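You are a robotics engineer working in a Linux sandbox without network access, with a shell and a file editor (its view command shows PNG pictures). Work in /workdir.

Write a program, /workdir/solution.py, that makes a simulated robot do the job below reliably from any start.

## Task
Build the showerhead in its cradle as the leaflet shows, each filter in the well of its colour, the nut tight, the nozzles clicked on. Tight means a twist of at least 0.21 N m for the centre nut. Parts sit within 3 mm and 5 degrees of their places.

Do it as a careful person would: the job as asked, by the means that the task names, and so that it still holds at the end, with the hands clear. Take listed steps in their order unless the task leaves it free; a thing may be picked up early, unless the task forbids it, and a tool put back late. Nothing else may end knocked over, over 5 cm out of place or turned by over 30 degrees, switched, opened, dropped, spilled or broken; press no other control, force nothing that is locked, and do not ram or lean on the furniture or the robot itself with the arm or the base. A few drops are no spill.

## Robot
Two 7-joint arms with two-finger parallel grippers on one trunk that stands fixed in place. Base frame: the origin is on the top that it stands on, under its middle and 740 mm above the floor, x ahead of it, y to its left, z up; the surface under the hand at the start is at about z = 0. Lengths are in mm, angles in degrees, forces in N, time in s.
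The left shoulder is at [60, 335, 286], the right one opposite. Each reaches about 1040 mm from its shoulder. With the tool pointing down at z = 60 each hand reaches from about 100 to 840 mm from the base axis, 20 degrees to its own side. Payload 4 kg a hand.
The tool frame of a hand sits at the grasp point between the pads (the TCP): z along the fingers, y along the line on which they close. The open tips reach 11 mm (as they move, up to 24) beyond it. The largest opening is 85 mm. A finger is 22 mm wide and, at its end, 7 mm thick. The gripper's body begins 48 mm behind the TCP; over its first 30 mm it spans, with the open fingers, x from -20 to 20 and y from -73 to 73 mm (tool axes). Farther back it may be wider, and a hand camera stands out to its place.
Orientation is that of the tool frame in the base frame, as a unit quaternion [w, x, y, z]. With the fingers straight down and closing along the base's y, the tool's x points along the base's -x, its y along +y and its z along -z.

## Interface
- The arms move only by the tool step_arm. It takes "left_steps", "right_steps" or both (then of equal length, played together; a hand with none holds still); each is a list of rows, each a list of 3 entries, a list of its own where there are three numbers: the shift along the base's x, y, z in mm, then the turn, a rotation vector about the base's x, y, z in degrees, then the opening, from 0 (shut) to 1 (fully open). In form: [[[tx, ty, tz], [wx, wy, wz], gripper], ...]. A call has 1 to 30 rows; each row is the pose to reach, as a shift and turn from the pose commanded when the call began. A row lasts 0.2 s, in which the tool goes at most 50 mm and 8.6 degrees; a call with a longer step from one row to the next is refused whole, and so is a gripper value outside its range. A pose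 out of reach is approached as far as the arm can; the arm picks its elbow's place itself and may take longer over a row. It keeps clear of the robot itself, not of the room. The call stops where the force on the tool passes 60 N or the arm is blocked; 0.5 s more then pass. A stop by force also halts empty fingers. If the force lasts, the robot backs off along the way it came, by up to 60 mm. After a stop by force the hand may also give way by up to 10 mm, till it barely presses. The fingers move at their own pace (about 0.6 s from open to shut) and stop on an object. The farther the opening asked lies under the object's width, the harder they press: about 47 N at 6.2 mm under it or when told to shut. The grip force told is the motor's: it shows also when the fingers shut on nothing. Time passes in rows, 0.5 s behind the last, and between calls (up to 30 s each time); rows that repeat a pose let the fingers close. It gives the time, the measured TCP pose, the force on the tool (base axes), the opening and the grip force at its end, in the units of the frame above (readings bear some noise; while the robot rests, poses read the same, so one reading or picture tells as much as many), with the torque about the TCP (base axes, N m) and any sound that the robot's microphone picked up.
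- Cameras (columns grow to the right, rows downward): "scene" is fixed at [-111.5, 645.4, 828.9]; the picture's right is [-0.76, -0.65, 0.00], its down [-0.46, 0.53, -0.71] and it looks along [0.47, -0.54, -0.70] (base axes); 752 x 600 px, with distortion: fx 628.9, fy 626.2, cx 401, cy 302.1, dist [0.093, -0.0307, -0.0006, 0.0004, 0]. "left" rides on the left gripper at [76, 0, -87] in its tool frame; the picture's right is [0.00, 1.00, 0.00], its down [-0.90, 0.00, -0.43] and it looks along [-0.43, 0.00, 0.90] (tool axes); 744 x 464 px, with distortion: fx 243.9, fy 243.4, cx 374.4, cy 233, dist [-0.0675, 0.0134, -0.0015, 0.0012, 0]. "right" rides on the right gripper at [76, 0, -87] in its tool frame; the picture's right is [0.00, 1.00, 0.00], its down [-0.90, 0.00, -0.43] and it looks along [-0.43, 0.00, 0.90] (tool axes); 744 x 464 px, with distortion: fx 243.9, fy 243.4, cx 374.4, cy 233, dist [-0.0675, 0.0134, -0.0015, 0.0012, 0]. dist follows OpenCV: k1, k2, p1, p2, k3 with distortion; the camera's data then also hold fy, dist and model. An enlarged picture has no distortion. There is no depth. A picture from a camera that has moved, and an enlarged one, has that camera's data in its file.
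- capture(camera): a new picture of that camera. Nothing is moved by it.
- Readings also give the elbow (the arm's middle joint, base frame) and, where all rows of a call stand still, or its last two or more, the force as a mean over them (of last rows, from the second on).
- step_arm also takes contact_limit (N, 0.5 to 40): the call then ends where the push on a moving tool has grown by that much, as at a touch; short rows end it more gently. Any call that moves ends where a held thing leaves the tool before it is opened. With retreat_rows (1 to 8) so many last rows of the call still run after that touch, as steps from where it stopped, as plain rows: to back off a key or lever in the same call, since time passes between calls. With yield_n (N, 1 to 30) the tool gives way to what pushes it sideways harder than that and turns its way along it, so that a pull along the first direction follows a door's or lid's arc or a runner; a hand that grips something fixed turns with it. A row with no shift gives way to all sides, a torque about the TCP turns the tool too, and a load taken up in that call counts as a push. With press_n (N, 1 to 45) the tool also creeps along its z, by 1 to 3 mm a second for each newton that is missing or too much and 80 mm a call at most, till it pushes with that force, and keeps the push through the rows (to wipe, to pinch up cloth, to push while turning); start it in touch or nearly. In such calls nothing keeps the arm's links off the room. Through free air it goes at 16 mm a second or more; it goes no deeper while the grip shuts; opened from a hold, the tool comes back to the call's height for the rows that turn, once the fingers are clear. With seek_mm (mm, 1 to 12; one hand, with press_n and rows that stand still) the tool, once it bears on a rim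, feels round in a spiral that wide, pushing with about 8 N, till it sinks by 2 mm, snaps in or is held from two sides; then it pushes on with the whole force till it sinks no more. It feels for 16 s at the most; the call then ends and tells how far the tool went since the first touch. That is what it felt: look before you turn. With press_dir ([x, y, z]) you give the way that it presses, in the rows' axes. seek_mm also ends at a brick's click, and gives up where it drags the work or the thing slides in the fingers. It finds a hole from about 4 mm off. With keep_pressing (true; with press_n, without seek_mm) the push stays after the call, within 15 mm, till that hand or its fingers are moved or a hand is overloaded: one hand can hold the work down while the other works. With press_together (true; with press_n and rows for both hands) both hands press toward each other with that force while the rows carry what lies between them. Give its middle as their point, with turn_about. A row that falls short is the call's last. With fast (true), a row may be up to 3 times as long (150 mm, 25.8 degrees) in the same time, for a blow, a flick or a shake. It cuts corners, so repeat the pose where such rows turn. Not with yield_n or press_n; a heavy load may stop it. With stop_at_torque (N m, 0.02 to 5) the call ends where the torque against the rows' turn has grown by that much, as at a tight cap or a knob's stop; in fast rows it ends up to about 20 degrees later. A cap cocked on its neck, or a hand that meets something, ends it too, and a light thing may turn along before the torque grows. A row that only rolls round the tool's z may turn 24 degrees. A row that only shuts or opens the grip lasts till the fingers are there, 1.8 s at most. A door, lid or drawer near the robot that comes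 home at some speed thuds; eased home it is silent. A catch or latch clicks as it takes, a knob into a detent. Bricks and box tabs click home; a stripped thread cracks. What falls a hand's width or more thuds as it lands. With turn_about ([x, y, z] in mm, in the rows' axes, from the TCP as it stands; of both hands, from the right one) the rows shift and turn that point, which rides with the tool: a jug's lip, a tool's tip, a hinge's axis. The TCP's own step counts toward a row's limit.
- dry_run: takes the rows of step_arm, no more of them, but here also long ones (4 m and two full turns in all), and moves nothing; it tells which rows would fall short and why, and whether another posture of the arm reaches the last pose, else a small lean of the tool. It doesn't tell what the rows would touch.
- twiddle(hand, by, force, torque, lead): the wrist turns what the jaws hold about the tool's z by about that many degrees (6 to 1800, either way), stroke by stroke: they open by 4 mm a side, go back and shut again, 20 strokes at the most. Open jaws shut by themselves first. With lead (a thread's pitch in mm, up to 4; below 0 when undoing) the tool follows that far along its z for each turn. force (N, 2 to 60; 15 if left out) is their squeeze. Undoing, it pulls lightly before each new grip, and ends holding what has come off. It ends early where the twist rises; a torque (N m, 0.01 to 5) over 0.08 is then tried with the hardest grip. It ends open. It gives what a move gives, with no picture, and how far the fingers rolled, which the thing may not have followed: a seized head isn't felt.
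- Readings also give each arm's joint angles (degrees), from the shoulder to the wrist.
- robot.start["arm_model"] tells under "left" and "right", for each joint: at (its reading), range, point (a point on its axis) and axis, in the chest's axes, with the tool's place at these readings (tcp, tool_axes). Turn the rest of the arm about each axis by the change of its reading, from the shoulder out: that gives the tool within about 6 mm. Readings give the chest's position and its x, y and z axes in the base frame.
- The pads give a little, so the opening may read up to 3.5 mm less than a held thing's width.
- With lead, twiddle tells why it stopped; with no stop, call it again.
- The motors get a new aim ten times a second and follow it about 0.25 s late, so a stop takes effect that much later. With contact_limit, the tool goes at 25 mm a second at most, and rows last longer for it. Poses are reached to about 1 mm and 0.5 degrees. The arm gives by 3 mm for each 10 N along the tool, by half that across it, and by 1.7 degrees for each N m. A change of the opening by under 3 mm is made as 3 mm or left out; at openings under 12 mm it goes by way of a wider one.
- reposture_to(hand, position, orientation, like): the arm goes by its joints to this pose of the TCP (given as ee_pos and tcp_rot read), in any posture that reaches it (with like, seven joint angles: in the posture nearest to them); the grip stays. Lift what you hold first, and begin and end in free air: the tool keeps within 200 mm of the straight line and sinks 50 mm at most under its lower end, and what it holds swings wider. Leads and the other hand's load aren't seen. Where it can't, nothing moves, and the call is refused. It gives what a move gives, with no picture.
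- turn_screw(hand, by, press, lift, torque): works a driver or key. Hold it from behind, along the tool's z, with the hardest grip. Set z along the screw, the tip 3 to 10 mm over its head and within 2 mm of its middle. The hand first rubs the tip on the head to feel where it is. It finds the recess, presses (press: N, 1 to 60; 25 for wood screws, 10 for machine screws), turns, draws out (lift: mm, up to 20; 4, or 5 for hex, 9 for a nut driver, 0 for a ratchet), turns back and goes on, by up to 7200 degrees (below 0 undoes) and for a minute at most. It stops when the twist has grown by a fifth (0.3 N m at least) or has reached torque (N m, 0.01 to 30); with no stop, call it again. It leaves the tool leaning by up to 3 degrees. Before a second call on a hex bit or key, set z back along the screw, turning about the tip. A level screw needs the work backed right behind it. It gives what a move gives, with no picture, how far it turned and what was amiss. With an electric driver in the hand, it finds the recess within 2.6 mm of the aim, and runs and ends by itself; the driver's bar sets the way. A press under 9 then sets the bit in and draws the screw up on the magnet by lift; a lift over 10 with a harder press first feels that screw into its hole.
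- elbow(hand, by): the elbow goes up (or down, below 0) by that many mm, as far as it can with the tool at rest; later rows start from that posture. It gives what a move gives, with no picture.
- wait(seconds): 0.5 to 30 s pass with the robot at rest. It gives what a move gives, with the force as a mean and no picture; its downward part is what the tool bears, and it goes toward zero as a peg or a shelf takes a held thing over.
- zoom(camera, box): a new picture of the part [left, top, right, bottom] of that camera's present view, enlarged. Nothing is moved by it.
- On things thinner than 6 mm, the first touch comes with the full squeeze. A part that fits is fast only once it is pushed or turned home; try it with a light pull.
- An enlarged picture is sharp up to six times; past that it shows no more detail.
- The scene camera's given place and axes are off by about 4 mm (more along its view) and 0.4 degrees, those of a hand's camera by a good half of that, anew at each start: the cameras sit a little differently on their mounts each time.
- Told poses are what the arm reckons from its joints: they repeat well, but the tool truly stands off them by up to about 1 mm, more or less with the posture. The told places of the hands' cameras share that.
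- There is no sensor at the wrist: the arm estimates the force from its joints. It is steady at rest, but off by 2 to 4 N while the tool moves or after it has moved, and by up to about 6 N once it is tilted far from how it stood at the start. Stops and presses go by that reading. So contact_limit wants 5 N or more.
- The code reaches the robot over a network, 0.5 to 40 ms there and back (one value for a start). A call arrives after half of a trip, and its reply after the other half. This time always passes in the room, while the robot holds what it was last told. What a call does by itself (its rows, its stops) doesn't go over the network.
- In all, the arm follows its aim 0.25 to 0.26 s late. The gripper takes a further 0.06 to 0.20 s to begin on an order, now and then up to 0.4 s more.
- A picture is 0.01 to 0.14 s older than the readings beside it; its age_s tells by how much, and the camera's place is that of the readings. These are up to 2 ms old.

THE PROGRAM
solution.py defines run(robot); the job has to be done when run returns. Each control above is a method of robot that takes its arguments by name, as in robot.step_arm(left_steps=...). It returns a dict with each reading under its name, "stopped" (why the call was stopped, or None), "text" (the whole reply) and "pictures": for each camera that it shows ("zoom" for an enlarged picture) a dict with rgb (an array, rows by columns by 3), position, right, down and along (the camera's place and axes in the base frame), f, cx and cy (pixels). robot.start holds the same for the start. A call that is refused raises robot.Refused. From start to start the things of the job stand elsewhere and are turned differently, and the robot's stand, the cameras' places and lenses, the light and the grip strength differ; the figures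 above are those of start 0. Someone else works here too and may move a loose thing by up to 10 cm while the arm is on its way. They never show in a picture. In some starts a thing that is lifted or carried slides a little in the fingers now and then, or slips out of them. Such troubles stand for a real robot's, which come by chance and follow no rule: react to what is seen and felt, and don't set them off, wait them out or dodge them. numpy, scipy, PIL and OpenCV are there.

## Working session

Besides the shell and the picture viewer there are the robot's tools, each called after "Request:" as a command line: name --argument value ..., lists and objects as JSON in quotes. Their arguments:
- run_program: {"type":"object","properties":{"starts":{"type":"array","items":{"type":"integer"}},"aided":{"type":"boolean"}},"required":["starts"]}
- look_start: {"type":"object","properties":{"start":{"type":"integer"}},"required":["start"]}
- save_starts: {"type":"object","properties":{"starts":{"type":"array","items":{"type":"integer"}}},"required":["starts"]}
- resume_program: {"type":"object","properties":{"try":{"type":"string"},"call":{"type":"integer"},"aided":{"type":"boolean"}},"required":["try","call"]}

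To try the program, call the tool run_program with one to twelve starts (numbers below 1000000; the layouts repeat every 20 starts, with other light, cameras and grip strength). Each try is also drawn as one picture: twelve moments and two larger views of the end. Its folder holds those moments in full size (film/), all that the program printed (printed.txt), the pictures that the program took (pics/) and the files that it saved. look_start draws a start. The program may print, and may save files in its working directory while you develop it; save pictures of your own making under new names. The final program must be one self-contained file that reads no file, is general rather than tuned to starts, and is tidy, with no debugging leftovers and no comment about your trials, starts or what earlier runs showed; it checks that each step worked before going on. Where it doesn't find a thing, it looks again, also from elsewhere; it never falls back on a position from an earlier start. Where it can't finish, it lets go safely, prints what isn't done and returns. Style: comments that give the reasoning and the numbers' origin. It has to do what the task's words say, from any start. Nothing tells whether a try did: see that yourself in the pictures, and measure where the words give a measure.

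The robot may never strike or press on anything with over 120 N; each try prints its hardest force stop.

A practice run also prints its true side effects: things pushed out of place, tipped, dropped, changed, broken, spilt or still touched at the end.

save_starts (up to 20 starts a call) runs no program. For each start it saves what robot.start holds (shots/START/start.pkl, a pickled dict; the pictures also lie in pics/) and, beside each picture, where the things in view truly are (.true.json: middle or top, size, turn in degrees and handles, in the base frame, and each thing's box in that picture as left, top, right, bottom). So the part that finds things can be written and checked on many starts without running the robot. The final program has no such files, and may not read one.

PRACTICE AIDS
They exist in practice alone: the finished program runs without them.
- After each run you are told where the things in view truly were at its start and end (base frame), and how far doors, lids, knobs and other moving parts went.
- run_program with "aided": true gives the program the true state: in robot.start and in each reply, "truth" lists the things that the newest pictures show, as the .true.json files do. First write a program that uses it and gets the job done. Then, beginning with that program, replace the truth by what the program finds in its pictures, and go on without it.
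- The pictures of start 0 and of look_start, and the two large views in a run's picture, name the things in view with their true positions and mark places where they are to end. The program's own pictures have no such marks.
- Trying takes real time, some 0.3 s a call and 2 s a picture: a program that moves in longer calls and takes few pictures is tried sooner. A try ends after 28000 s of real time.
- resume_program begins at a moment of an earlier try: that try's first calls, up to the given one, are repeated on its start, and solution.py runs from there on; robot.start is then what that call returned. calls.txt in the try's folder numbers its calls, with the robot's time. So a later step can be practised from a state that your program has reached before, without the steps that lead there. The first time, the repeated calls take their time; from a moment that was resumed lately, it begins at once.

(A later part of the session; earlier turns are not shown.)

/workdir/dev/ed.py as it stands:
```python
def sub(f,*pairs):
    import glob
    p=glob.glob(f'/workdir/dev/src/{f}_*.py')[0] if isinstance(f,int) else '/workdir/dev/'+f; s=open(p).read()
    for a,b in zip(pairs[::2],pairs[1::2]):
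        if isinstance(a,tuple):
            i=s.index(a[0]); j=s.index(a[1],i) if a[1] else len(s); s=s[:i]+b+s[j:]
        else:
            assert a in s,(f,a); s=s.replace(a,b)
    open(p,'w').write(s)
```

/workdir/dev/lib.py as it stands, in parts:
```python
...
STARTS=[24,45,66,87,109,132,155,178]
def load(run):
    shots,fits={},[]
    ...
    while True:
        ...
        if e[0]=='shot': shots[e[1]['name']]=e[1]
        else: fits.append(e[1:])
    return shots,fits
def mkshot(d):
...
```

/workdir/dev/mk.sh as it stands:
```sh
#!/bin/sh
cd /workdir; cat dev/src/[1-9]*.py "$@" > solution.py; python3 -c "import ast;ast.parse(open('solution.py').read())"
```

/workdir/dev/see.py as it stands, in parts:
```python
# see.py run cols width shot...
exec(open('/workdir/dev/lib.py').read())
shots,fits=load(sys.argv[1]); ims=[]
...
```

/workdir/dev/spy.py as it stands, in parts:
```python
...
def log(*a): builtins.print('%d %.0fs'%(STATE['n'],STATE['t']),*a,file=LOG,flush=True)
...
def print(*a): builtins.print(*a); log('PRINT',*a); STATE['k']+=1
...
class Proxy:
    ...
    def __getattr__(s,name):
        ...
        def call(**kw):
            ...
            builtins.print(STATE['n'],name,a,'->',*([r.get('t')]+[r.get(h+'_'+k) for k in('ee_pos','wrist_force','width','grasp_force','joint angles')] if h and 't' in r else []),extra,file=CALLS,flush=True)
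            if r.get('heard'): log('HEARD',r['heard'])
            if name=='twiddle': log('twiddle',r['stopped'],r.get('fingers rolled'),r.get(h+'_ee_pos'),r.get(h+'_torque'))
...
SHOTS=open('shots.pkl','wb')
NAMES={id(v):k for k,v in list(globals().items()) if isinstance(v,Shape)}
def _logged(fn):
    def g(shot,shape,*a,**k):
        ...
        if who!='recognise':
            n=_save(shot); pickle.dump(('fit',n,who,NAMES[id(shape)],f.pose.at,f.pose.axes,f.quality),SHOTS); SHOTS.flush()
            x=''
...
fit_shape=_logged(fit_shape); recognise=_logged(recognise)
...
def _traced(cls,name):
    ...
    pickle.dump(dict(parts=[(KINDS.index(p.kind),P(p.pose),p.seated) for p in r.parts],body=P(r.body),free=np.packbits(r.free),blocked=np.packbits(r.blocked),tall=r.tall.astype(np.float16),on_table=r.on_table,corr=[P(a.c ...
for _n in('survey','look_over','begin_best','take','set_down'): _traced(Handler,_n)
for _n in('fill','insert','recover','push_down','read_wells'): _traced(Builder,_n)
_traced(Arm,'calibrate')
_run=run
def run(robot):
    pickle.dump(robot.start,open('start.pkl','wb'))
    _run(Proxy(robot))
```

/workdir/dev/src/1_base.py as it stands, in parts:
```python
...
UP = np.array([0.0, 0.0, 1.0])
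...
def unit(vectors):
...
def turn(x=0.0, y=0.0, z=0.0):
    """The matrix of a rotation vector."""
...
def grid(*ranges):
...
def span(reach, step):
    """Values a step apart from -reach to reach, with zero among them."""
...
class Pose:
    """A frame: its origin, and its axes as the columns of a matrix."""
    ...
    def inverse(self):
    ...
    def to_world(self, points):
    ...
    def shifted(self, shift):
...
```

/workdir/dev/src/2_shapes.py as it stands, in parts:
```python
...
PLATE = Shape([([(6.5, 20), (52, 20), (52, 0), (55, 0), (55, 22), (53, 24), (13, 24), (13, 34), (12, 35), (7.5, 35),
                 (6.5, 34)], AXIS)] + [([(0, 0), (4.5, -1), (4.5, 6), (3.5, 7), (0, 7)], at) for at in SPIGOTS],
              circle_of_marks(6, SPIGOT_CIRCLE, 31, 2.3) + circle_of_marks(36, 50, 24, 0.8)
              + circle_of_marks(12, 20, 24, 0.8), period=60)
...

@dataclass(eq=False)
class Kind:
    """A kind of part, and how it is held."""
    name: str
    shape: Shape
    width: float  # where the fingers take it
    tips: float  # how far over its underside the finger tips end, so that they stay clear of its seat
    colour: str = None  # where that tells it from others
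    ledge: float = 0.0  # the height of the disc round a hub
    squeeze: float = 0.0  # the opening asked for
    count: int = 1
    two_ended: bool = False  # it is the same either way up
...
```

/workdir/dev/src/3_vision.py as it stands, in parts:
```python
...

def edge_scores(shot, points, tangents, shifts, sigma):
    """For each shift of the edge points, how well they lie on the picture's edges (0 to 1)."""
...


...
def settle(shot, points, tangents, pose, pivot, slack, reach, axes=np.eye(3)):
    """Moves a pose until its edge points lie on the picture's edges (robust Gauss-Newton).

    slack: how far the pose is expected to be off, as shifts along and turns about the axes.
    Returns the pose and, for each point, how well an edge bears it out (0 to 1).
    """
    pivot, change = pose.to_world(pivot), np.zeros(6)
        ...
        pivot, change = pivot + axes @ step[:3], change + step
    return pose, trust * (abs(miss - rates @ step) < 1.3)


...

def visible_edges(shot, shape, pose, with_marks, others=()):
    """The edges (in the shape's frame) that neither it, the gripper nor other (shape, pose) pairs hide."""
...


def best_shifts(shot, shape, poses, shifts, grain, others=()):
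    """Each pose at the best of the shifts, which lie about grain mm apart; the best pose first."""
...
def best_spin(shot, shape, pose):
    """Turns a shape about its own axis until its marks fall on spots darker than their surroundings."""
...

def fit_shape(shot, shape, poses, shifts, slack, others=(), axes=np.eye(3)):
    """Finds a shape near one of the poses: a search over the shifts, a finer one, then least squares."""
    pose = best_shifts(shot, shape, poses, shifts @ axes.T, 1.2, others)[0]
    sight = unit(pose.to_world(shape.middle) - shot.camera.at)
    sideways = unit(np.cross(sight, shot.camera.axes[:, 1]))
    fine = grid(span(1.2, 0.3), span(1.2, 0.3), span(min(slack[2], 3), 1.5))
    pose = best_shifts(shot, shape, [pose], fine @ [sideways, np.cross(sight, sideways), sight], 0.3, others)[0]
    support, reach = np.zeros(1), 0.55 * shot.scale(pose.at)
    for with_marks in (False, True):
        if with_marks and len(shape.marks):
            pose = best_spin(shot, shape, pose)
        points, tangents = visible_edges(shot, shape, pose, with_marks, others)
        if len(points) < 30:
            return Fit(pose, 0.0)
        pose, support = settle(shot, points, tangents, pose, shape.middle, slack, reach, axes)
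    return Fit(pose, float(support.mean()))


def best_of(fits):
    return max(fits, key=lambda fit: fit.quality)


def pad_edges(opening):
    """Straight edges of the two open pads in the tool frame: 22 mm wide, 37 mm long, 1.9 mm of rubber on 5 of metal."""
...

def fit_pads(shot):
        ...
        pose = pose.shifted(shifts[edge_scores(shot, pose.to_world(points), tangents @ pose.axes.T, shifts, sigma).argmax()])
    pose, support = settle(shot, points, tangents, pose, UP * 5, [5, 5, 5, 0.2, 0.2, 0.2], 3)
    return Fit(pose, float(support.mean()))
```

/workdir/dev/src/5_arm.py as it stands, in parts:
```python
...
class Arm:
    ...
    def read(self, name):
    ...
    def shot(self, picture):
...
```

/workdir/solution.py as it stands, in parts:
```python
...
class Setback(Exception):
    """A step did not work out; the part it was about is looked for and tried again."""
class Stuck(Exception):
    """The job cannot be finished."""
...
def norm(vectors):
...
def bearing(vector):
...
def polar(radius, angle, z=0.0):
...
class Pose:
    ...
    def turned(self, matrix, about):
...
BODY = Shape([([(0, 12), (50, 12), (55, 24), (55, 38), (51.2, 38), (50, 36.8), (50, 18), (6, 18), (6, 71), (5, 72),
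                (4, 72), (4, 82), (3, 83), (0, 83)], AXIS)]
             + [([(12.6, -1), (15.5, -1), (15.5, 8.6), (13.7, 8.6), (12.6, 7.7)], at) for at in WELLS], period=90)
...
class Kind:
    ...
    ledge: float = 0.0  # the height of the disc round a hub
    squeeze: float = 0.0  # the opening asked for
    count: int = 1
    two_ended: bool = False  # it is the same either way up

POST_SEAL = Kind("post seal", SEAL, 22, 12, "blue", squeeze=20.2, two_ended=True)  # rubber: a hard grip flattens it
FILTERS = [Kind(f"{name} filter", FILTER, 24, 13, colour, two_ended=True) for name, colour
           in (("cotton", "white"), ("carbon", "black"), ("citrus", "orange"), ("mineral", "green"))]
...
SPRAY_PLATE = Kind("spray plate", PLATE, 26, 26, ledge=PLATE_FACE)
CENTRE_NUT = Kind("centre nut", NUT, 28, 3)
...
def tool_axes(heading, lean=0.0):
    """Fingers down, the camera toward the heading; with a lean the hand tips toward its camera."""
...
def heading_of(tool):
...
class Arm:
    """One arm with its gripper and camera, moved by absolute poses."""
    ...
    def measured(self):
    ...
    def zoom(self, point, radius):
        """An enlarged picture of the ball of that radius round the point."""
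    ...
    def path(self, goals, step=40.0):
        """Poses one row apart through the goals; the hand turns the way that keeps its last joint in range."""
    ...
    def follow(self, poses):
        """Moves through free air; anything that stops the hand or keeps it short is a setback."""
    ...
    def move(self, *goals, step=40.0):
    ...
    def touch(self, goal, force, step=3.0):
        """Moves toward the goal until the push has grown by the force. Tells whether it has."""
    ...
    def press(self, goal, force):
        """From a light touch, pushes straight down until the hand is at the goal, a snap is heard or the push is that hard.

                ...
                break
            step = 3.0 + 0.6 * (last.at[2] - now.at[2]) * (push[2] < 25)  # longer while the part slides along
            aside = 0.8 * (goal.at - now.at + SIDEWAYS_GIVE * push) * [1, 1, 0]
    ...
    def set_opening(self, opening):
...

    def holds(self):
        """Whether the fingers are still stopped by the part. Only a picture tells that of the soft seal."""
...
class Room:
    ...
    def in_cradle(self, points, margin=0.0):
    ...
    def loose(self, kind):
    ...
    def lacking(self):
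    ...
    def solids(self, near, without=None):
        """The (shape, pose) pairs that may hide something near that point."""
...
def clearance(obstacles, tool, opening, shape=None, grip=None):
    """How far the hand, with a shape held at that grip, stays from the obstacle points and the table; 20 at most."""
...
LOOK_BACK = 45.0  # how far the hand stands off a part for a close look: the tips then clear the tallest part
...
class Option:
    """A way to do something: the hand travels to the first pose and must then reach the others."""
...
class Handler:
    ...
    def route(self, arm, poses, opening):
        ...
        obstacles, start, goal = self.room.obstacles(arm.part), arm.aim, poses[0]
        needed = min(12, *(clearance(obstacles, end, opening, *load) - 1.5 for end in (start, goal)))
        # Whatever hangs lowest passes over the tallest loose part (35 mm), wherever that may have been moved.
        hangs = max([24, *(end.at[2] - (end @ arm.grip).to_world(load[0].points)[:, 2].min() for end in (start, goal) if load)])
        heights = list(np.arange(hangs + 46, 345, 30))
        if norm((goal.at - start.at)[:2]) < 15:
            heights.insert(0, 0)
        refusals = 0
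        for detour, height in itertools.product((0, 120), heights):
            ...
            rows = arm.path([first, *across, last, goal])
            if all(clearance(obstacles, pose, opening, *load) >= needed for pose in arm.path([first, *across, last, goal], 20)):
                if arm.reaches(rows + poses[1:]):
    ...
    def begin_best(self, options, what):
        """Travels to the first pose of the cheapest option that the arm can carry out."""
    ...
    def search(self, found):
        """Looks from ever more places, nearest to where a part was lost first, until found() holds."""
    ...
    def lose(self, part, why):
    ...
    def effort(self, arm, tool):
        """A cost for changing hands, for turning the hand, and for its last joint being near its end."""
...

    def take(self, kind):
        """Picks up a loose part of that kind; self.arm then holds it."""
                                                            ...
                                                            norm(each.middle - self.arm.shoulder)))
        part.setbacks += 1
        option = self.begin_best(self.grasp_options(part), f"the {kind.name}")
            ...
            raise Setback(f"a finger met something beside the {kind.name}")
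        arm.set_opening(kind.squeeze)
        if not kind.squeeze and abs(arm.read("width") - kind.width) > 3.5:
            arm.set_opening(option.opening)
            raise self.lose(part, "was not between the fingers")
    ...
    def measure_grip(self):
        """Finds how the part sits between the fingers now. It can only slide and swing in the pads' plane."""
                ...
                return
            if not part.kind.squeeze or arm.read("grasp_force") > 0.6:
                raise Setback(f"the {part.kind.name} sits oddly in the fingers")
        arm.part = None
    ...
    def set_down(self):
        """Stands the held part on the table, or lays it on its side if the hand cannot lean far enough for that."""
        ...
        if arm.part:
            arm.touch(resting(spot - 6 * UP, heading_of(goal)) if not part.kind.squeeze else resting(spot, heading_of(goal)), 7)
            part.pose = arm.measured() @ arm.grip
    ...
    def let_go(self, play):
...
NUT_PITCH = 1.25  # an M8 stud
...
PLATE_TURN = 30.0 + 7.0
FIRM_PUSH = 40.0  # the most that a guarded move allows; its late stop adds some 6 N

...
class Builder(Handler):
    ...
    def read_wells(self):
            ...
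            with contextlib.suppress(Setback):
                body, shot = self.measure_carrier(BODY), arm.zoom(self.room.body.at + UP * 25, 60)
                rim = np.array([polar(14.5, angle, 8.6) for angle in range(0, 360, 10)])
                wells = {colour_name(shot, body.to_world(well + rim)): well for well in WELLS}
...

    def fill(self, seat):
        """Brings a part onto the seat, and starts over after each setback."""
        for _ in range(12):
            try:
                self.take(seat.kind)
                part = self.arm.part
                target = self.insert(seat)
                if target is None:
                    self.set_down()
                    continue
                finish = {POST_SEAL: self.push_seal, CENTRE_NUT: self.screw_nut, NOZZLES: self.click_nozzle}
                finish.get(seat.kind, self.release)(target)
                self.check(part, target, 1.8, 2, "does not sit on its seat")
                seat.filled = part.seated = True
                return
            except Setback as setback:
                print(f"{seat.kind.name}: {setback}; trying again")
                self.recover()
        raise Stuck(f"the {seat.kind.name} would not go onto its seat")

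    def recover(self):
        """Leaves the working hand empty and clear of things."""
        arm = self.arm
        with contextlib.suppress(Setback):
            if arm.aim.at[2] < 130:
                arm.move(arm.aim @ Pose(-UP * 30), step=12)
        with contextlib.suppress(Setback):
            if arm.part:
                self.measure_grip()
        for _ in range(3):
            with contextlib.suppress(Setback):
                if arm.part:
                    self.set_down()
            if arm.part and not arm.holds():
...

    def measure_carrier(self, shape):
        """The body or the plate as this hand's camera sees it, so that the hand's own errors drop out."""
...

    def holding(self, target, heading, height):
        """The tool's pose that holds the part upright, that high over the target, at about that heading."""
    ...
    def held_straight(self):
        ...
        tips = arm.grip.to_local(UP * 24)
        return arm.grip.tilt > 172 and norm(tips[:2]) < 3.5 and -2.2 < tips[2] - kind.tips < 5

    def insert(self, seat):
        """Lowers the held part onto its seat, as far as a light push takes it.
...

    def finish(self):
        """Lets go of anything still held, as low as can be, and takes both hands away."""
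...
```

```bash
cd /workdir; cat > /tmp/p.py <<'EOF'
exec(open('/workdir/dev/ed.py').read())
sub(3,('def fit_shape(','def best_of('),'''def fit_shape(shot, shape, poses, shifts, slack, others=(), axes=np.eye(3)):
    """Finds a shape near one of the poses: a search over the shifts, a finer one, then least squares."""
    pose = best_shifts(shot, shape, poses, shifts @ axes.T, 1.2, others)[0]
    sight = unit(pose.to_world(shape.middle) - shot.camera.at)
    sideways = unit(np.cross(sight, shot.camera.axes[:, 1]))
    fine = grid(span(1.2, 0.3), span(1.2, 0.3)) @ [sideways, np.cross(sight, sideways)]
    for with_marks in (False, True):
        if with_marks and len(shape.marks):
            pose = best_spin(shot, shape, pose)
        points, tangents = visible_edges(shot, shape, pose, with_marks, others)
        if len(points) < 30:
            return Fit(pose, 0.0)
        # A little nearer or farther, one edge of a chamfer passes for the other, so several distances are tried.
        fits, scale = [], shot.scale(pose.at)
        for nudges in (fine + depth * sight for depth in span(min(slack[2], 3), 1.5)):
            scores = edge_scores(shot, pose.to_world(points), tangents @ pose.axes.T, nudges, max(1.0, 0.17 * scale))
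            start = pose.shifted(nudges[scores.argmax()])
            fits.append(settle(shot, points, tangents, start, shape.middle, slack, 0.55 * scale, axes))
        pose = best_of(fits).pose
    return best_of(fits)


''',
('@dataclass\nclass Fit:','def visible_edges'),'',
('def best_of(','def pad_edges'),'',
'def edge_scores(','''@dataclass
class Fit:
    pose: Pose
    quality: float  # the share of the shape's visible edges that the picture bears out


def best_of(fits):
    return max(fits, key=lambda fit: fit.quality)


def edge_scores(''',
'''    Returns the pose and, for each point, how well an edge bears it out (0 to 1).
''','',
'return pose, trust * (abs(miss - rates @ step) < 1.3)','return Fit(pose, float(np.mean(trust / (1 + ((miss - rates @ step) / 1.3) ** 4))))',
'''    pose, support = settle(shot, points, tangents, pose, UP * 5, [5, 5, 5, 0.2, 0.2, 0.2], 3)
    return Fit(pose, float(support.mean()))''','''    return settle(shot, points, tangents, pose, UP * 5, [5, 5, 5, 0.2, 0.2, 0.2], 3)''')
sub('spy.py',"f.pose.axes,f.quality),SHOTS); SHOTS.flush()","f.pose.axes,f.quality),SHOTS); pickle.dump(('args',n,fn.__name__,_plain((shape,)+a),_plain(list(k.items()))),SHOTS); SHOTS.flush()",
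"def _logged(fn):","""def _plain(x):
    if isinstance(x,Pose): return {'P':(x.at,x.axes)}
    if isinstance(x,Shape): return {'S':NAMES[id(x)]}
    return [_plain(y) for y in x] if isinstance(x,(list,tuple)) else x
def _logged(fn):""")
sub('lib.py',"        else: fits.append(e[1:])\n","        elif e[0]=='args': ARGS[run,len(fits)-1]=e[2:]\n        else: fits.append(e[1:])\n",
"def load(run):","""ARGS={}
def unplain(x):
    if isinstance(x,dict): return Pose(*x['P']) if 'P' in x else globals()[x['S']]
    return [unplain(y) for y in x] if isinstance(x,list) else x
def replay(run,i,shot):
    fn,a,k=ARGS[run,i]; return globals()[fn](shot,*unplain(a),**dict(unplain(k)))
def load(run):""")
EOF
python3 /tmp/p.py; cat > /tmp/t.py <<'EOF'
exec(open('/workdir/dev/lib.py').read())
shots,fits=load('015_start87')
for n in (153,156,160,162):
    s=mkshot(shots['s%04d'%n]); f=[f for f in fits if f[0]==s.name][0]
    g=s.tool.inverse()@Pose(f[3],f[4])
    for at in ([.2,0,49.8],[2.3,0,47.6],[-1,0,51]):
        t=time.time(); r=fit_shape(s,PLATE,[s.tool@Pose(at,g.axes)],grid(span(3,1),[0],[0]),[9,.3,3,.3,5,9],axes=s.tool.axes)
        print(n,(s.tool.inverse()@r.pose).at.round(1),round(r.quality,2),round(time.time()-t,2))
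for n in (167,170):
    s=mkshot(shots['s%04d'%n]); f=[f for f in fits if f[0]==s.name][0]
    r=fit_shape(s,PLATE,[Pose([299.5,128.4,38],turn(z=-8))],grid(span(2, 1), span(2, 1), span(4, 1)), [1, 1, 3, 2, 2, 9]); print(r.pose.at,r.pose.tilt,r.quality)
EOF
python3 /tmp/t.py
```

```text
153 [ 0.2  0.  49.8] 0.73 0.6
153 [ 0.2  0.  49.8] 0.73 0.51
153 [ 0.2  0.  49.8] 0.73 0.51
156 [ 0.2  0.1 49.7] 0.73 0.55
156 [ 0.2  0.1 49.7] 0.73 0.49
156 [ 0.2  0.  49.7] 0.73 0.52
160 [ 0.4  0.1 49.7] 0.73 0.5
160 [ 0.4  0.1 49.7] 0.74 0.5
160 [ 0.4  0.1 49.7] 0.74 0.48
162 [ 0.4  0.1 49.7] 0.73 0.55
162 [ 0.4  0.1 49.7] 0.74 0.54
162 [ 0.4  0.1 49.7] 0.73 0.56
[300.09852532 128.34951781  38.10754777] 0.32141803786752443 0.7151177912803204
[300.27361679 128.50330276  38.2811289 ] 0.34452351039881746 0.7170783020027878
```

```bash
cd /workdir; cat > /tmp/p.py <<'EOF'
exec(open('/workdir/dev/ed.py').read())
sub(2,'    squeeze: float = 0.0  # the opening asked for\n','    soft: bool = False  # a hard grip flattens it\n',
'squeeze=20.2, two_ended=True)  # rubber: a hard grip flattens it','soft=True, two_ended=True)')
sub(5,'step = 3.0 + 0.6 * (last.at[2] - now.at[2]) * (push[2] < 25)  # longer while the part slides along',
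'step = 2.5 + 0.7 * (last.at[2] - now.at[2]) * (5 < push[2] < 25)  # longer while the part slides along',
'"""From a light touch, pushes straight down until the hand is at the goal, a snap is heard or the push is that hard.',
'"""Pushes straight down until the hand is at the goal or the push is that hard. Tells whether a snap was heard.',
('    def holds(self):',None),'''    def close_on(self, kind):
        """Grips a part of that kind. Tells whether it is between the fingers."""
        if not kind.soft:
            self.set_opening(0)
            return abs(self.read("width") - kind.width) < 3.5
        # The rubber goes oval from about 1.5 N on, and an opening is only good to a millimetre, so it is felt for.
        for opening in kind.width - np.arange(0.6, 4, 0.4):
            if self.opening < opening + 4:  # the gripper makes no change under 3 mm
                self.set_opening(opening + 5)
            self.set_opening(opening)
            if self.read("grasp_force") > 0.85:
                return True
        return False

    def holds(self):
        """Whether the fingers are still stopped by the part."""
        if self.part is None:
            return False
        return self.read("grasp_force") > 0.35 if self.part.kind.soft else self.read("width") > 10
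''')
sub(7,('        needed = min(12, *(clearance','        # Whatever hangs'),'''
        def gap(*tools):
            return min(clearance(obstacles, tool, opening, *load) for tool in tools)

        def is_clear(tool):
            """12 mm clear, unless the end that it is over is itself tighter, or a tall thing stands that near an end."""
            ends = [end for end in (start, goal) if norm((tool.at - end.at)[:2]) < (15 if short else 0.5)]
            return gap(tool) >= min(12, aloft - 1.5, *(gap(end) - 1.5 for end in ends))

        short = norm((goal.at - start.at)[:2]) < 15 and gap(start) > 3
        aloft = gap(*(Pose([*end.at[:2], max(200, end.at[2])], end.axes) for end in (start, goal)))
''',
('        heights = list(np.arange(hangs','        refusals = 0'),'''        heights = [0] * short + list(np.arange(hangs + 46, 345, 30))
''',
'if all(clearance(obstacles, pose, opening, *load) >= needed for pose in arm.path([first, *across, last, goal], 20)):',
'if all(map(is_clear, arm.path([first, *across, last, goal], 20))):',
'short = norm((goal.at - start.at)[:2]) < 15 and gap(start) > 3','short = bool(norm((goal.at - start.at)[:2]) < 15 and gap(start) > 3)',
('    def take(self, kind):','        part.setbacks += 1'),'''    def find(self, kind):
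        """The loose parts of that kind, the one to take first at the front."""
        self.search(lambda: self.room.loose(kind) and kind not in self.room.lacking())
        if not self.room.loose(kind):
            raise Stuck(f"the {kind.name} is nowhere to be seen")
        # One that has fallen into the cradle is in the way, so it comes first.
        return sorted(self.room.loose(kind), key=lambda part: (
            part.setbacks // 3, not self.room.in_cradle(part.middle), norm(part.middle - self.arm.shoulder)))

    def take(self, part):
        """Picks up a loose part; self.arm then holds it."""
        kind = part.kind
''',
('        arm.set_opening(kind.squeeze)','            arm.set_opening(option.opening)'),'        if not arm.close_on(kind):\n',
'''            if not part.kind.squeeze or arm.read("grasp_force") > 0.6:
                raise''','''            raise''',
'if not part.kind.squeeze else','if not part.kind.soft else')
sub(8,'FIRM_PUSH = 40.0  # the most that a guarded move allows; its late stop adds some 6 N',
'FIRM_PUSH = 46.0  # push fits take up to 45 N; one more step still stays under the arm\'s stop at 60',
('    def fill(self, seat):','    def recover('),'''    def fill(self, seat):
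        """Brings a part onto the seat, and starts over after each setback."""
        for _ in range(12):
            try:
                part = self.bring(seat)
                if part is None:
                    continue
                if seat.kind is CENTRE_NUT:
                    self.screw_home(part, seat)
                else:
                    self.push_home(part, seat)
                seat.filled = part.seated = True
                return
            except Setback as setback:
                print(f"{seat.kind.name}: {setback}; trying again")
                self.recover()
        raise Stuck(f"the {seat.kind.name} would not go onto its seat")

    def bring(self, seat):
        """Returns the part that is now on the seat's axis with the hand over it, or None if it has to be taken anew."""
        parts = self.find(seat.kind)
        for part in parts:
            # A part that already sticks there is never pulled: the light body would come out of its cradle with it.
            if seat.sticks and self.is_over(part, seat):
                self.begin_best(self.seat_options(part, seat), "the showerhead")
                return part
        self.take(parts[0])
        if self.insert(seat):
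            return parts[0]
        self.set_down()
        return None

''',
('    def measure_carrier(self, shape):','    def holding('),'''    def carrier(self, shape):
        return self.room.body if shape is BODY else next(part.pose for part in self.room.parts if part.kind is SPRAY_PLATE)

    def measure_carrier(self, shape):
        """Measures the body or the plate with the working hand's camera, so that this hand's own errors drop out."""
        pose = self.carrier(shape)
        others = [pair for pair in self.room.solids(pose.at) if pair[0] is not shape]
        shot = self.arm.zoom(pose.to_world(shape.middle), 66)
        guesses = [pose @ Pose(axes=turn(z=angle)) for angle in (span(15, 5) if shape is PLATE else [0])]
        fit = fit_shape(shot, shape, guesses, grid(span(5, 1), span(5, 1), [0]), [9, 9, 1, 0.3, 0.3, 9], others)
        if fit.quality < 0.4:
            raise Setback("the showerhead cannot be made out")
        pose.at, pose.axes = fit.pose.at, fit.pose.axes

    def target(self, seat):
        carrier = self.carrier(seat.carrier)
        return Pose(carrier.to_world(seat.at), turn(z=carrier.yaw + PLATE_TURN))

''',
'''                body, shot = self.measure_carrier(BODY), arm.zoom(self.room.body.at + UP * 25, 60)''',
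'''                self.measure_carrier(BODY)
                body, shot = self.room.body, arm.zoom(self.room.body.at + UP * 25, 60)''',
'norm(tips[:2]) < 3.5 and','norm(tips[:2]) < (1.3 if kind is CENTRE_NUT else 3.5) and',
('    def insert(self, seat):','    def finish(self):'),'''    def headings(self, arm, seat):
        """Off the middle there is room for the fingers only along the circle of wells or spigots."""
        middle = self.carrier(seat.carrier).at
        if norm(seat.at[:2]):
            return bearing(self.target(seat).at - middle) + np.array([0, 180])
        return bearing(middle - arm.shoulder) + span(90, 30)

    def seat_options(self, part, seat):
        """Poses for an empty hand over a part that is on its seat's axis."""
        at = self.target(seat).at + UP * (seat.sticks + seat.kind.tips + 24 + LOOK_BACK)
        tools = [(arm, Pose(at, tool_axes(heading))) for arm in self.arms for heading in self.headings(arm, seat)]
        return [Option(self.effort(arm, tool), arm, [tool], part.kind.width + 8) for arm, tool in tools]

    def insert(self, seat):
        """Lowers the held part onto its seat. Tells whether it went there; if not, it has to be taken anew."""
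        arm, kind = self.arm, seat.kind
        if not self.held_straight():
            return False
        target, obstacles, options = self.target(seat), self.room.obstacles(arm.part), []
        for heading in self.headings(arm, seat):
            poses = [self.holding(target, heading, height) for height in (seat.entry + 12, 0)]
            if kind.ledge:  # a disc would hide the bowl, so the hand stops short with the camera over it
                poses.insert(0, Pose([*(target.at - polar(95, heading_of(poses[0])))[:2], 150], poses[0].axes))
            gap = clearance(obstacles, poses[-1], kind.width + 5)
            options.append(Option(self.effort(arm, poses[0]) + 3 * max(0, 1.5 - gap), arm, poses, arm.opening))
        heading = heading_of(self.begin_best(options, "the showerhead").poses[0])
        for attempt in range(3):
            self.measure_grip()
            if not self.held_straight():
                return False
            if attempt == 0 or not kind.ledge:
                self.measure_carrier(seat.carrier)
                target = self.target(seat)
            if attempt == 0 and kind.ledge:
                arm.move(self.holding(target, heading, seat.entry + 12))
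                self.measure_grip()
            arm.move(self.holding(target, heading, seat.entry + 3), step=10)
            # The seal slides in its light grip before a push is felt, so it is only taken just past where it binds.
            arm.touch(self.holding(target, heading, seat.sticks - (3 if kind.soft else 6)), 8)
            arm.part.pose = arm.measured() @ arm.grip
            if self.height_over(arm.part, seat) < (seat.sticks + 1 if seat.sticks else 5):
                return True
            arm.move(self.holding(target, heading, seat.entry + 12), step=8)
        return False

    # What a part needs once it is on its seat

    def height_over(self, part, seat):
        return part.pose.at[2] - self.target(seat).at[2]

    def is_over(self, part, seat):
        """Whether the part is on the post or spigot, or in the well, however far down."""
        aside = norm((part.middle - self.target(seat).at)[:2])
        return aside < 3 and part.pose.tilt < 16 and -3 < self.height_over(part, seat) < seat.entry + 0.5

    def check(self, part, seat):
        """Looks at the part on its seat. Tells whether it is home: within 1.8 of the 3 mm and 4 of the 5 degrees allowed."""
        shape, target = part.kind.shape, self.target(seat)
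        expected = target.shifted(UP * max(0, self.height_over(part, seat)))
        shot, fits = self.arm.zoom(expected.to_world(shape.middle), shape.radius + 16), []
        for tilts in (grid([0], [0]), grid(span(12, 6), span(12, 6))):
            guesses = [expected.turned(turn(*tilt), expected.to_world(shape.middle)) for tilt in tilts]
            fits.append(fit_shape(shot, shape, guesses, grid(span(2, 1), span(2, 1), span(5, 1)), [1, 1, 3, 2, 2, 9],
                                  self.room.solids(target.at, part)))
            if fits[0].quality > 0.6:
                break
        if best_of(fits).quality < 0.4:
            raise self.lose(part, "is not to be seen on its seat")
        part.pose = best_of(fits).pose
        if not self.is_over(part, seat):
            raise Setback(f"the {part.kind.name} has missed its seat")
        return self.height_over(part, seat) < 1.8 and part.pose.tilt < 4

    def push_home(self, part, seat):
        """Presses the part down as it is held, if it needs that, and then from above for as long as it stands proud."""
        arm, kind = self.arm, seat.kind
        if arm.part:
            if not kind.soft and self.height_over(part, seat) > 1.5:
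                arm.press(arm.measured().shifted(-UP * (self.height_over(part, seat) + 1)), FIRM_PUSH)
                part.pose = arm.measured() @ arm.grip
            self.let_go(5 if kind in FILTERS else 8)
        for _ in range(3):
            if self.check(part, seat):
                return
            home = Pose(self.target(seat).at + UP * (kind.shape.height + 24), tool_axes(heading_of(arm.aim)))
            looking, opening = Pose([*home.at[:2], arm.aim.at[2]], home.axes), arm.opening
            arm.opening = 15 if kind is POST_SEAL else 0  # 15 mm: the tips straddle the 12 mm post
            arm.follow([looking] * 3)
            arm.move(home.shifted(UP * (self.height_over(part, seat) + 2)), step=12)
            arm.press(home.shifted(-UP * 3), FIRM_PUSH)
            part.pose = self.target(seat).shifted(UP * (arm.measured().at - home.at))
            arm.move(looking, step=15)
            arm.set_opening(opening)
        raise Setback(f"the {kind.name} does not go home")

    def screw_home(self, part, seat):
        """Runs the nut down its six turns of thread and tightens it."""
        arm = self.arm
        if arm.part is None:
            self.check(part, seat)
            arm.set_opening(part.kind.width + 10)
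            arm.touch(Pose(part.pose.at + UP * (part.kind.tips + 24), arm.aim.axes), 8)
        for _ in range(6):
            arm.reply = self.robot.twiddle(hand=arm.side, by=800, force=20, torque=NUT_TORQUE, lead=NUT_PITCH)
            arm.aim, arm.opening, arm.part = arm.measured(), arm.read("width"), None
            part.pose = Pose(arm.aim.at - UP * (part.kind.tips + 24))
            if self.check(part, seat) and "torque asked" in (arm.reply["stopped"] or ""):
                arm.move(arm.aim.shifted(UP * LOOK_BACK), step=12)
                return
        raise Setback("the nut did not come tight")

''')
sub('spy.py',"'push_down',","'push_home','screw_home',","'take','set_down'","'take','set_down','search'",
"_traced(Arm,'calibrate')","""_traced(Arm,'calibrate')
_press=Arm.press
def _p(self,goal,force):
    n=STATE['n']; r=_press(self,goal,force); log('  press',STATE['n']-n,'calls; off goal',(self.measured().at-goal.at).round(1),'peak',STATE.get('peak')); return r
Arm.press=_p""",
"            if r.get('heard')","            if name=='step_arm': STATE['peak']=STATE.get('f'); STATE['f']=r.get(h+'_wrist_force')\n            if r.get('heard')")
EOF
python3 /tmp/p.py; grep -n "squeeze\|seat_pose" dev/src/*; dev/mk.sh dev/spy.py; python3 -m pyflakes solution.py 2>/dev/null | head; cat > dev/lg.sh <<'EOF'
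#!/bin/sh
# lg.sh run [from] [to]: the log without the survey's noise
awk -v a=${2:-0} -v b=${3:-99999} '$1>=a && $1<=b' /workdir/runs/$1*/log.txt | grep -v -E "identify .* q 0\.[0-4]|colour|FOUND| search| insert | take [a-z]" | sed 's/stopped in row \([0-9]*\) ([a-z]* hand): the force on the tool chang[a-z ]*/stop\1 /; s/ (0\..s)//; s/ fit s[0-9]*//; s/   */ /g' | cut -c1-${W:-150}
EOF
chmod +x dev/lg.sh
```

```text
(no output)
```

Request:
run_program --starts '[24,87,21,42]'

```text
start 24: the program ran to its end; ended at 1102 s after 681 calls; force stops 0; side effects: none; picture: runs/019_start24/film.png
truly, at the start (base frame, mm): post seal middle [247.0, -63.0, 12.0], turned -13.0 degrees; cotton filter middle [229.0, 243.0, 12.0], turned 110.0 degrees; carbon filter middle [305.0, 284.0, 12.0], turned 53.0 degrees; citrus filter middle [162.0, 149.0, 12.0], turned 20.0 degrees; mineral filter middle [139.0, 274.0, 12.0], turned 93.0 degrees; diffuser disc middle [221.0, 462.0, 8.0], turned -157.0 degrees; spray plate middle [441.0, -141.0, 18.0], turned -81.0 degrees; nozzle middle [81.0, 62.0, 8.0], turned 113.0 degrees; nozzle middle [103.0, -31.0, 8.0], turned -33.0 degrees; nozzle middle [136.0, -127.0, 8.0], turned -135.0 degrees; nozzle middle [386.0, -4.0, 8.0], turned -62.0 degrees; nozzle middle [231.0, -190.0, 8.0], turned 112.0 degrees; nozzle middle [62.0, -149.0, 8.0], turned -30.0 degrees; centre nut middle [364.0, 250.0, 8.0], turned 168.0 degrees; showerhead body middle [344.0, 100.0, 48.0], turned -90.0 degrees; shower leaflet middle [637.0, 353.0, 133.0], turned -82.0 degrees
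truly, at the end (base frame, mm): spray plate middle [269.0, 101.0, 55.0], turned -84.0 degrees; nozzle middle [236.0, 116.0, 70.0], turned -165.0 degrees; nozzle middle [298.0, 123.0, 70.0], turned -45.0 degrees; nozzle middle [240.0, 80.0, 70.0], turned -27.0 degrees; nozzle middle [287.0, 62.0, 70.0], turned -148.0 degrees; nozzle middle [306.0, 92.0, 74.0], turned -113.0 degrees; nozzle middle [265.0, 137.0, 70.0], turned -18.0 degrees; centre nut middle [269.0, 101.0, 81.0], turned 125.0 degrees; showerhead body middle [344.0, 101.0, 48.0], turned -90.0 degrees
nozzle: the nozzle has missed its seat; trying again
nozzle: the nozzle is not to be seen on its seat; trying again
DEV ABORT

start 87: the program ran to its end; ended at 256 s after 205 calls; force stops 0; side effects: none; picture: runs/019_start87/film.png
truly, at the start (base frame, mm): post seal middle [340.0, 368.0, 12.0], turned -75.0 degrees; cotton filter middle [399.0, 517.0, 12.0], turned -107.0 degrees; carbon filter middle [330.0, 265.0, 12.0], turned -124.0 degrees; citrus filter middle [423.0, 441.0, 12.0], turned 22.0 degrees; mineral filter middle [435.0, 346.0, 12.0], turned 124.0 degrees; diffuser disc middle [473.0, 238.0, 8.0], turned 149.0 degrees; spray plate middle [29.0, 174.0, 18.0], turned 160.0 degrees; nozzle middle [240.0, 307.0, 8.0], turned 34.0 degrees; nozzle middle [82.0, -63.0, 8.0], turned -128.0 degrees; nozzle middle [266.0, 279.0, 8.0], turned 125.0 degrees; nozzle middle [197.0, -113.0, 8.0], turned 40.0 degrees; nozzle middle [129.0, -202.0, 8.0], turned 167.0 degrees; nozzle middle [171.0, 193.0, 8.0], turned -127.0 degrees; centre nut middle [218.0, -47.0, 8.0], turned 83.0 degrees; showerhead body middle [350.0, 75.0, 48.0], turned -135.0 degrees
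truly, at the end (base frame, mm): post seal middle [298.0, 128.0, 30.0], turned -115.0 degrees; cotton filter middle [298.0, 96.0, 30.0], turned 132.0 degrees; carbon filter middle [329.0, 127.0, 30.0], turned -109.0 degrees; citrus filter middle [297.0, 159.0, 30.0], turned -100.0 degrees; mineral filter middle [265.0, 127.0, 30.0], turned 168.0 degrees; diffuser disc middle [298.0, 127.0, 50.0], turned 93.0 degrees; spray plate middle [298.0, 128.0, 56.0], turned 112.0 degrees; nozzle middle [240.0, 307.0, 8.0], turned 34.0 degrees; nozzle middle [82.0, -63.0, 8.0], turned -128.0 degrees; nozzle middle [266.0, 279.0, 8.0], turned 125.0 degrees; nozzle middle [197.0, -113.0, 8.0], turned 40.0 degrees; nozzle middle [129.0, -202.0, 8.0], turned 167.0 degrees; nozzle middle [171.0, 193.0, 8.0], turned -127.0 degrees; centre nut middle [215.0, -42.0, 8.0], turned -180.0 degrees; showerhead body middle [350.0, 75.0, 48.0], turned -135.0 degrees
spray plate: the spray plate is no longer where it was; trying again
centre nut: stopped in row 8 (right hand): the held thing left the tool; the commanded pose is now the measured one; trying again
centre nut: stopped in row 15 (right hand): the arm was blocked (upper arm on something outside); the commanded pose is now the measured one; trying again
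centre nut: stopped in row 3 (right hand): the arm was blocked (upper arm on something outside); the commanded pose is now the measured one; trying again
DEV ABORT

start 21: the program ran to its end; ended at 480 s after 161 calls; force stops 0; side effects: none; picture: runs/019_start21/film.png
truly, at the start (base frame, mm): post seal middle [312.0, 310.0, 12.0], turned -6.0 degrees; cotton filter middle [145.0, 159.0, 12.0], turned -29.0 degrees; carbon filter middle [301.0, 238.0, 12.0], turned 152.0 degrees; citrus filter middle [192.0, 247.0, 12.0], turned -36.0 degrees; mineral filter middle [312.0, 155.0, 12.0], turned 78.0 degrees; diffuser disc middle [283.0, 454.0, 8.0], turned 101.0 degrees; spray plate middle [390.0, -246.0, 18.0], turned 88.0 degrees; nozzle middle [134.0, 24.0, 8.0], turned 34.0 degrees; nozzle middle [349.0, -133.0, 8.0], turned 131.0 degrees; nozzle middle [204.0, -156.0, 8.0], turned 148.0 degrees; nozzle middle [199.0, -84.0, 8.0], turned -153.0 degrees; nozzle middle [262.0, -150.0, 8.0], turned -176.0 degrees; nozzle middle [351.0, -339.0, 8.0], turned -83.0 degrees; centre nut middle [198.0, 41.0, 8.0], turned 81.0 degrees; showerhead body middle [394.0, 0.0, 48.0], turned -90.0 degrees; shower leaflet middle [537.0, 356.0, 133.0], turned -93.0 degrees
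truly, at the end (base frame, mm): post seal middle [279.0, 29.0, 100.0], turned -74.0 degrees; cotton filter middle [145.0, 159.0, 12.0], turned -29.0 degrees; carbon filter middle [301.0, 238.0, 12.0], turned 152.0 degrees; citrus filter middle [192.0, 247.0, 12.0], turned -36.0 degrees; mineral filter middle [312.0, 155.0, 12.0], turned 78.0 degrees; diffuser disc middle [283.0, 454.0, 8.0], turned 101.0 degrees; spray plate middle [390.0, -246.0, 18.0], turned 88.0 degrees; nozzle middle [134.0, 24.0, 8.0], turned 34.0 degrees; nozzle middle [349.0, -133.0, 8.0], turned 131.0 degrees; nozzle middle [204.0, -156.0, 8.0], turned 148.0 degrees; nozzle middle [199.0, -84.0, 8.0], turned -153.0 degrees; nozzle middle [262.0, -150.0, 8.0], turned -176.0 degrees; nozzle middle [351.0, -339.0, 8.0], turned -83.0 degrees; centre nut middle [198.0, 41.0, 8.0], turned 81.0 degrees; showerhead body middle [348.0, 19.0, 58.0], turned -101.0 degrees; shower leaflet middle [537.0, 356.0, 133.0], turned -93.0 degrees
post seal: the post seal has missed its seat; trying again
post seal: the showerhead cannot be made out; trying again
post seal: the post seal sits oddly in the fingers; trying again
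post seal: the post seal is no longer where it was; trying again
DEV ABORT

start 42: the program ran to its end; ended at 507 s after 301 calls; force stops 6, the hardest at 123 N; side effects: spray face is still touched; spray nut is still touched; picture: runs/019_start42/film.png
truly, at the start (base frame, mm): post seal middle [254.0, -186.0, 12.0], turned 142.0 degrees; cotton filter middle [340.0, 370.0, 12.0], turned -20.0 degrees; carbon filter middle [233.0, 349.0, 12.0], turned -30.0 degrees; citrus filter middle [243.0, 186.0, 12.0], turned 62.0 degrees; mineral filter middle [194.0, 133.0, 12.0], turned -44.0 degrees; diffuser disc middle [380.0, 494.0, 8.0], turned -46.0 degrees; spray plate middle [345.0, -315.0, 18.0], turned 180.0 degrees; nozzle middle [370.0, -119.0, 8.0], turned -67.0 degrees; nozzle middle [272.0, -93.0, 8.0], turned 101.0 degrees; nozzle middle [172.0, -173.0, 8.0], turned -27.0 degrees; nozzle middle [205.0, 24.0, 8.0], turned 93.0 degrees; nozzle middle [538.0, -169.0, 8.0], turned 138.0 degrees; nozzle middle [221.0, -77.0, 8.0], turned 78.0 degrees; centre nut middle [481.0, -59.0, 8.0], turned -40.0 degrees; showerhead body middle [394.0, 50.0, 48.0], turned -90.0 degrees; hose clips box middle [760.0, -480.0, 35.0], turned -86.0 degrees
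truly, at the end (base frame, mm): post seal middle [260.0, 385.0, 273.0], turned -59.0 degrees; cotton filter middle [261.0, 417.0, 273.0], turned 81.0 degrees; carbon filter middle [227.0, 386.0, 273.0], turned -75.0 degrees; citrus filter middle [257.0, 353.0, 273.0], turned -109.0 degrees; mineral filter middle [291.0, 383.0, 274.0], turned 46.0 degrees; diffuser disc middle [259.0, 385.0, 293.0], turned 23.0 degrees; spray plate middle [259.0, 385.0, 299.0], turned -10.0 degrees; nozzle middle [370.0, -119.0, 8.0], turned -67.0 degrees; nozzle middle [272.0, -93.0, 8.0], turned 101.0 degrees; nozzle middle [172.0, -173.0, 8.0], turned -27.0 degrees; nozzle middle [205.0, 24.0, 8.0], turned 93.0 degrees; nozzle middle [538.0, -169.0, 8.0], turned 138.0 degrees; nozzle middle [221.0, -77.0, 8.0], turned 78.0 degrees; centre nut middle [259.0, 385.0, 324.0], turned 102.0 degrees; showerhead body middle [210.0, 440.0, 290.0], turned 42.0 degrees; shower leaflet middle [634.0, 398.0, 133.0], turned -88.0 degrees
centre nut: the centre nut has missed its seat; trying again
centre nut: the showerhead cannot be made out; trying again
Stopped, because the centre nut cannot be set down. Not fitted: centre nut, nozzle, nozzle, nozzle, nozzle, nozzle, nozzle.
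```

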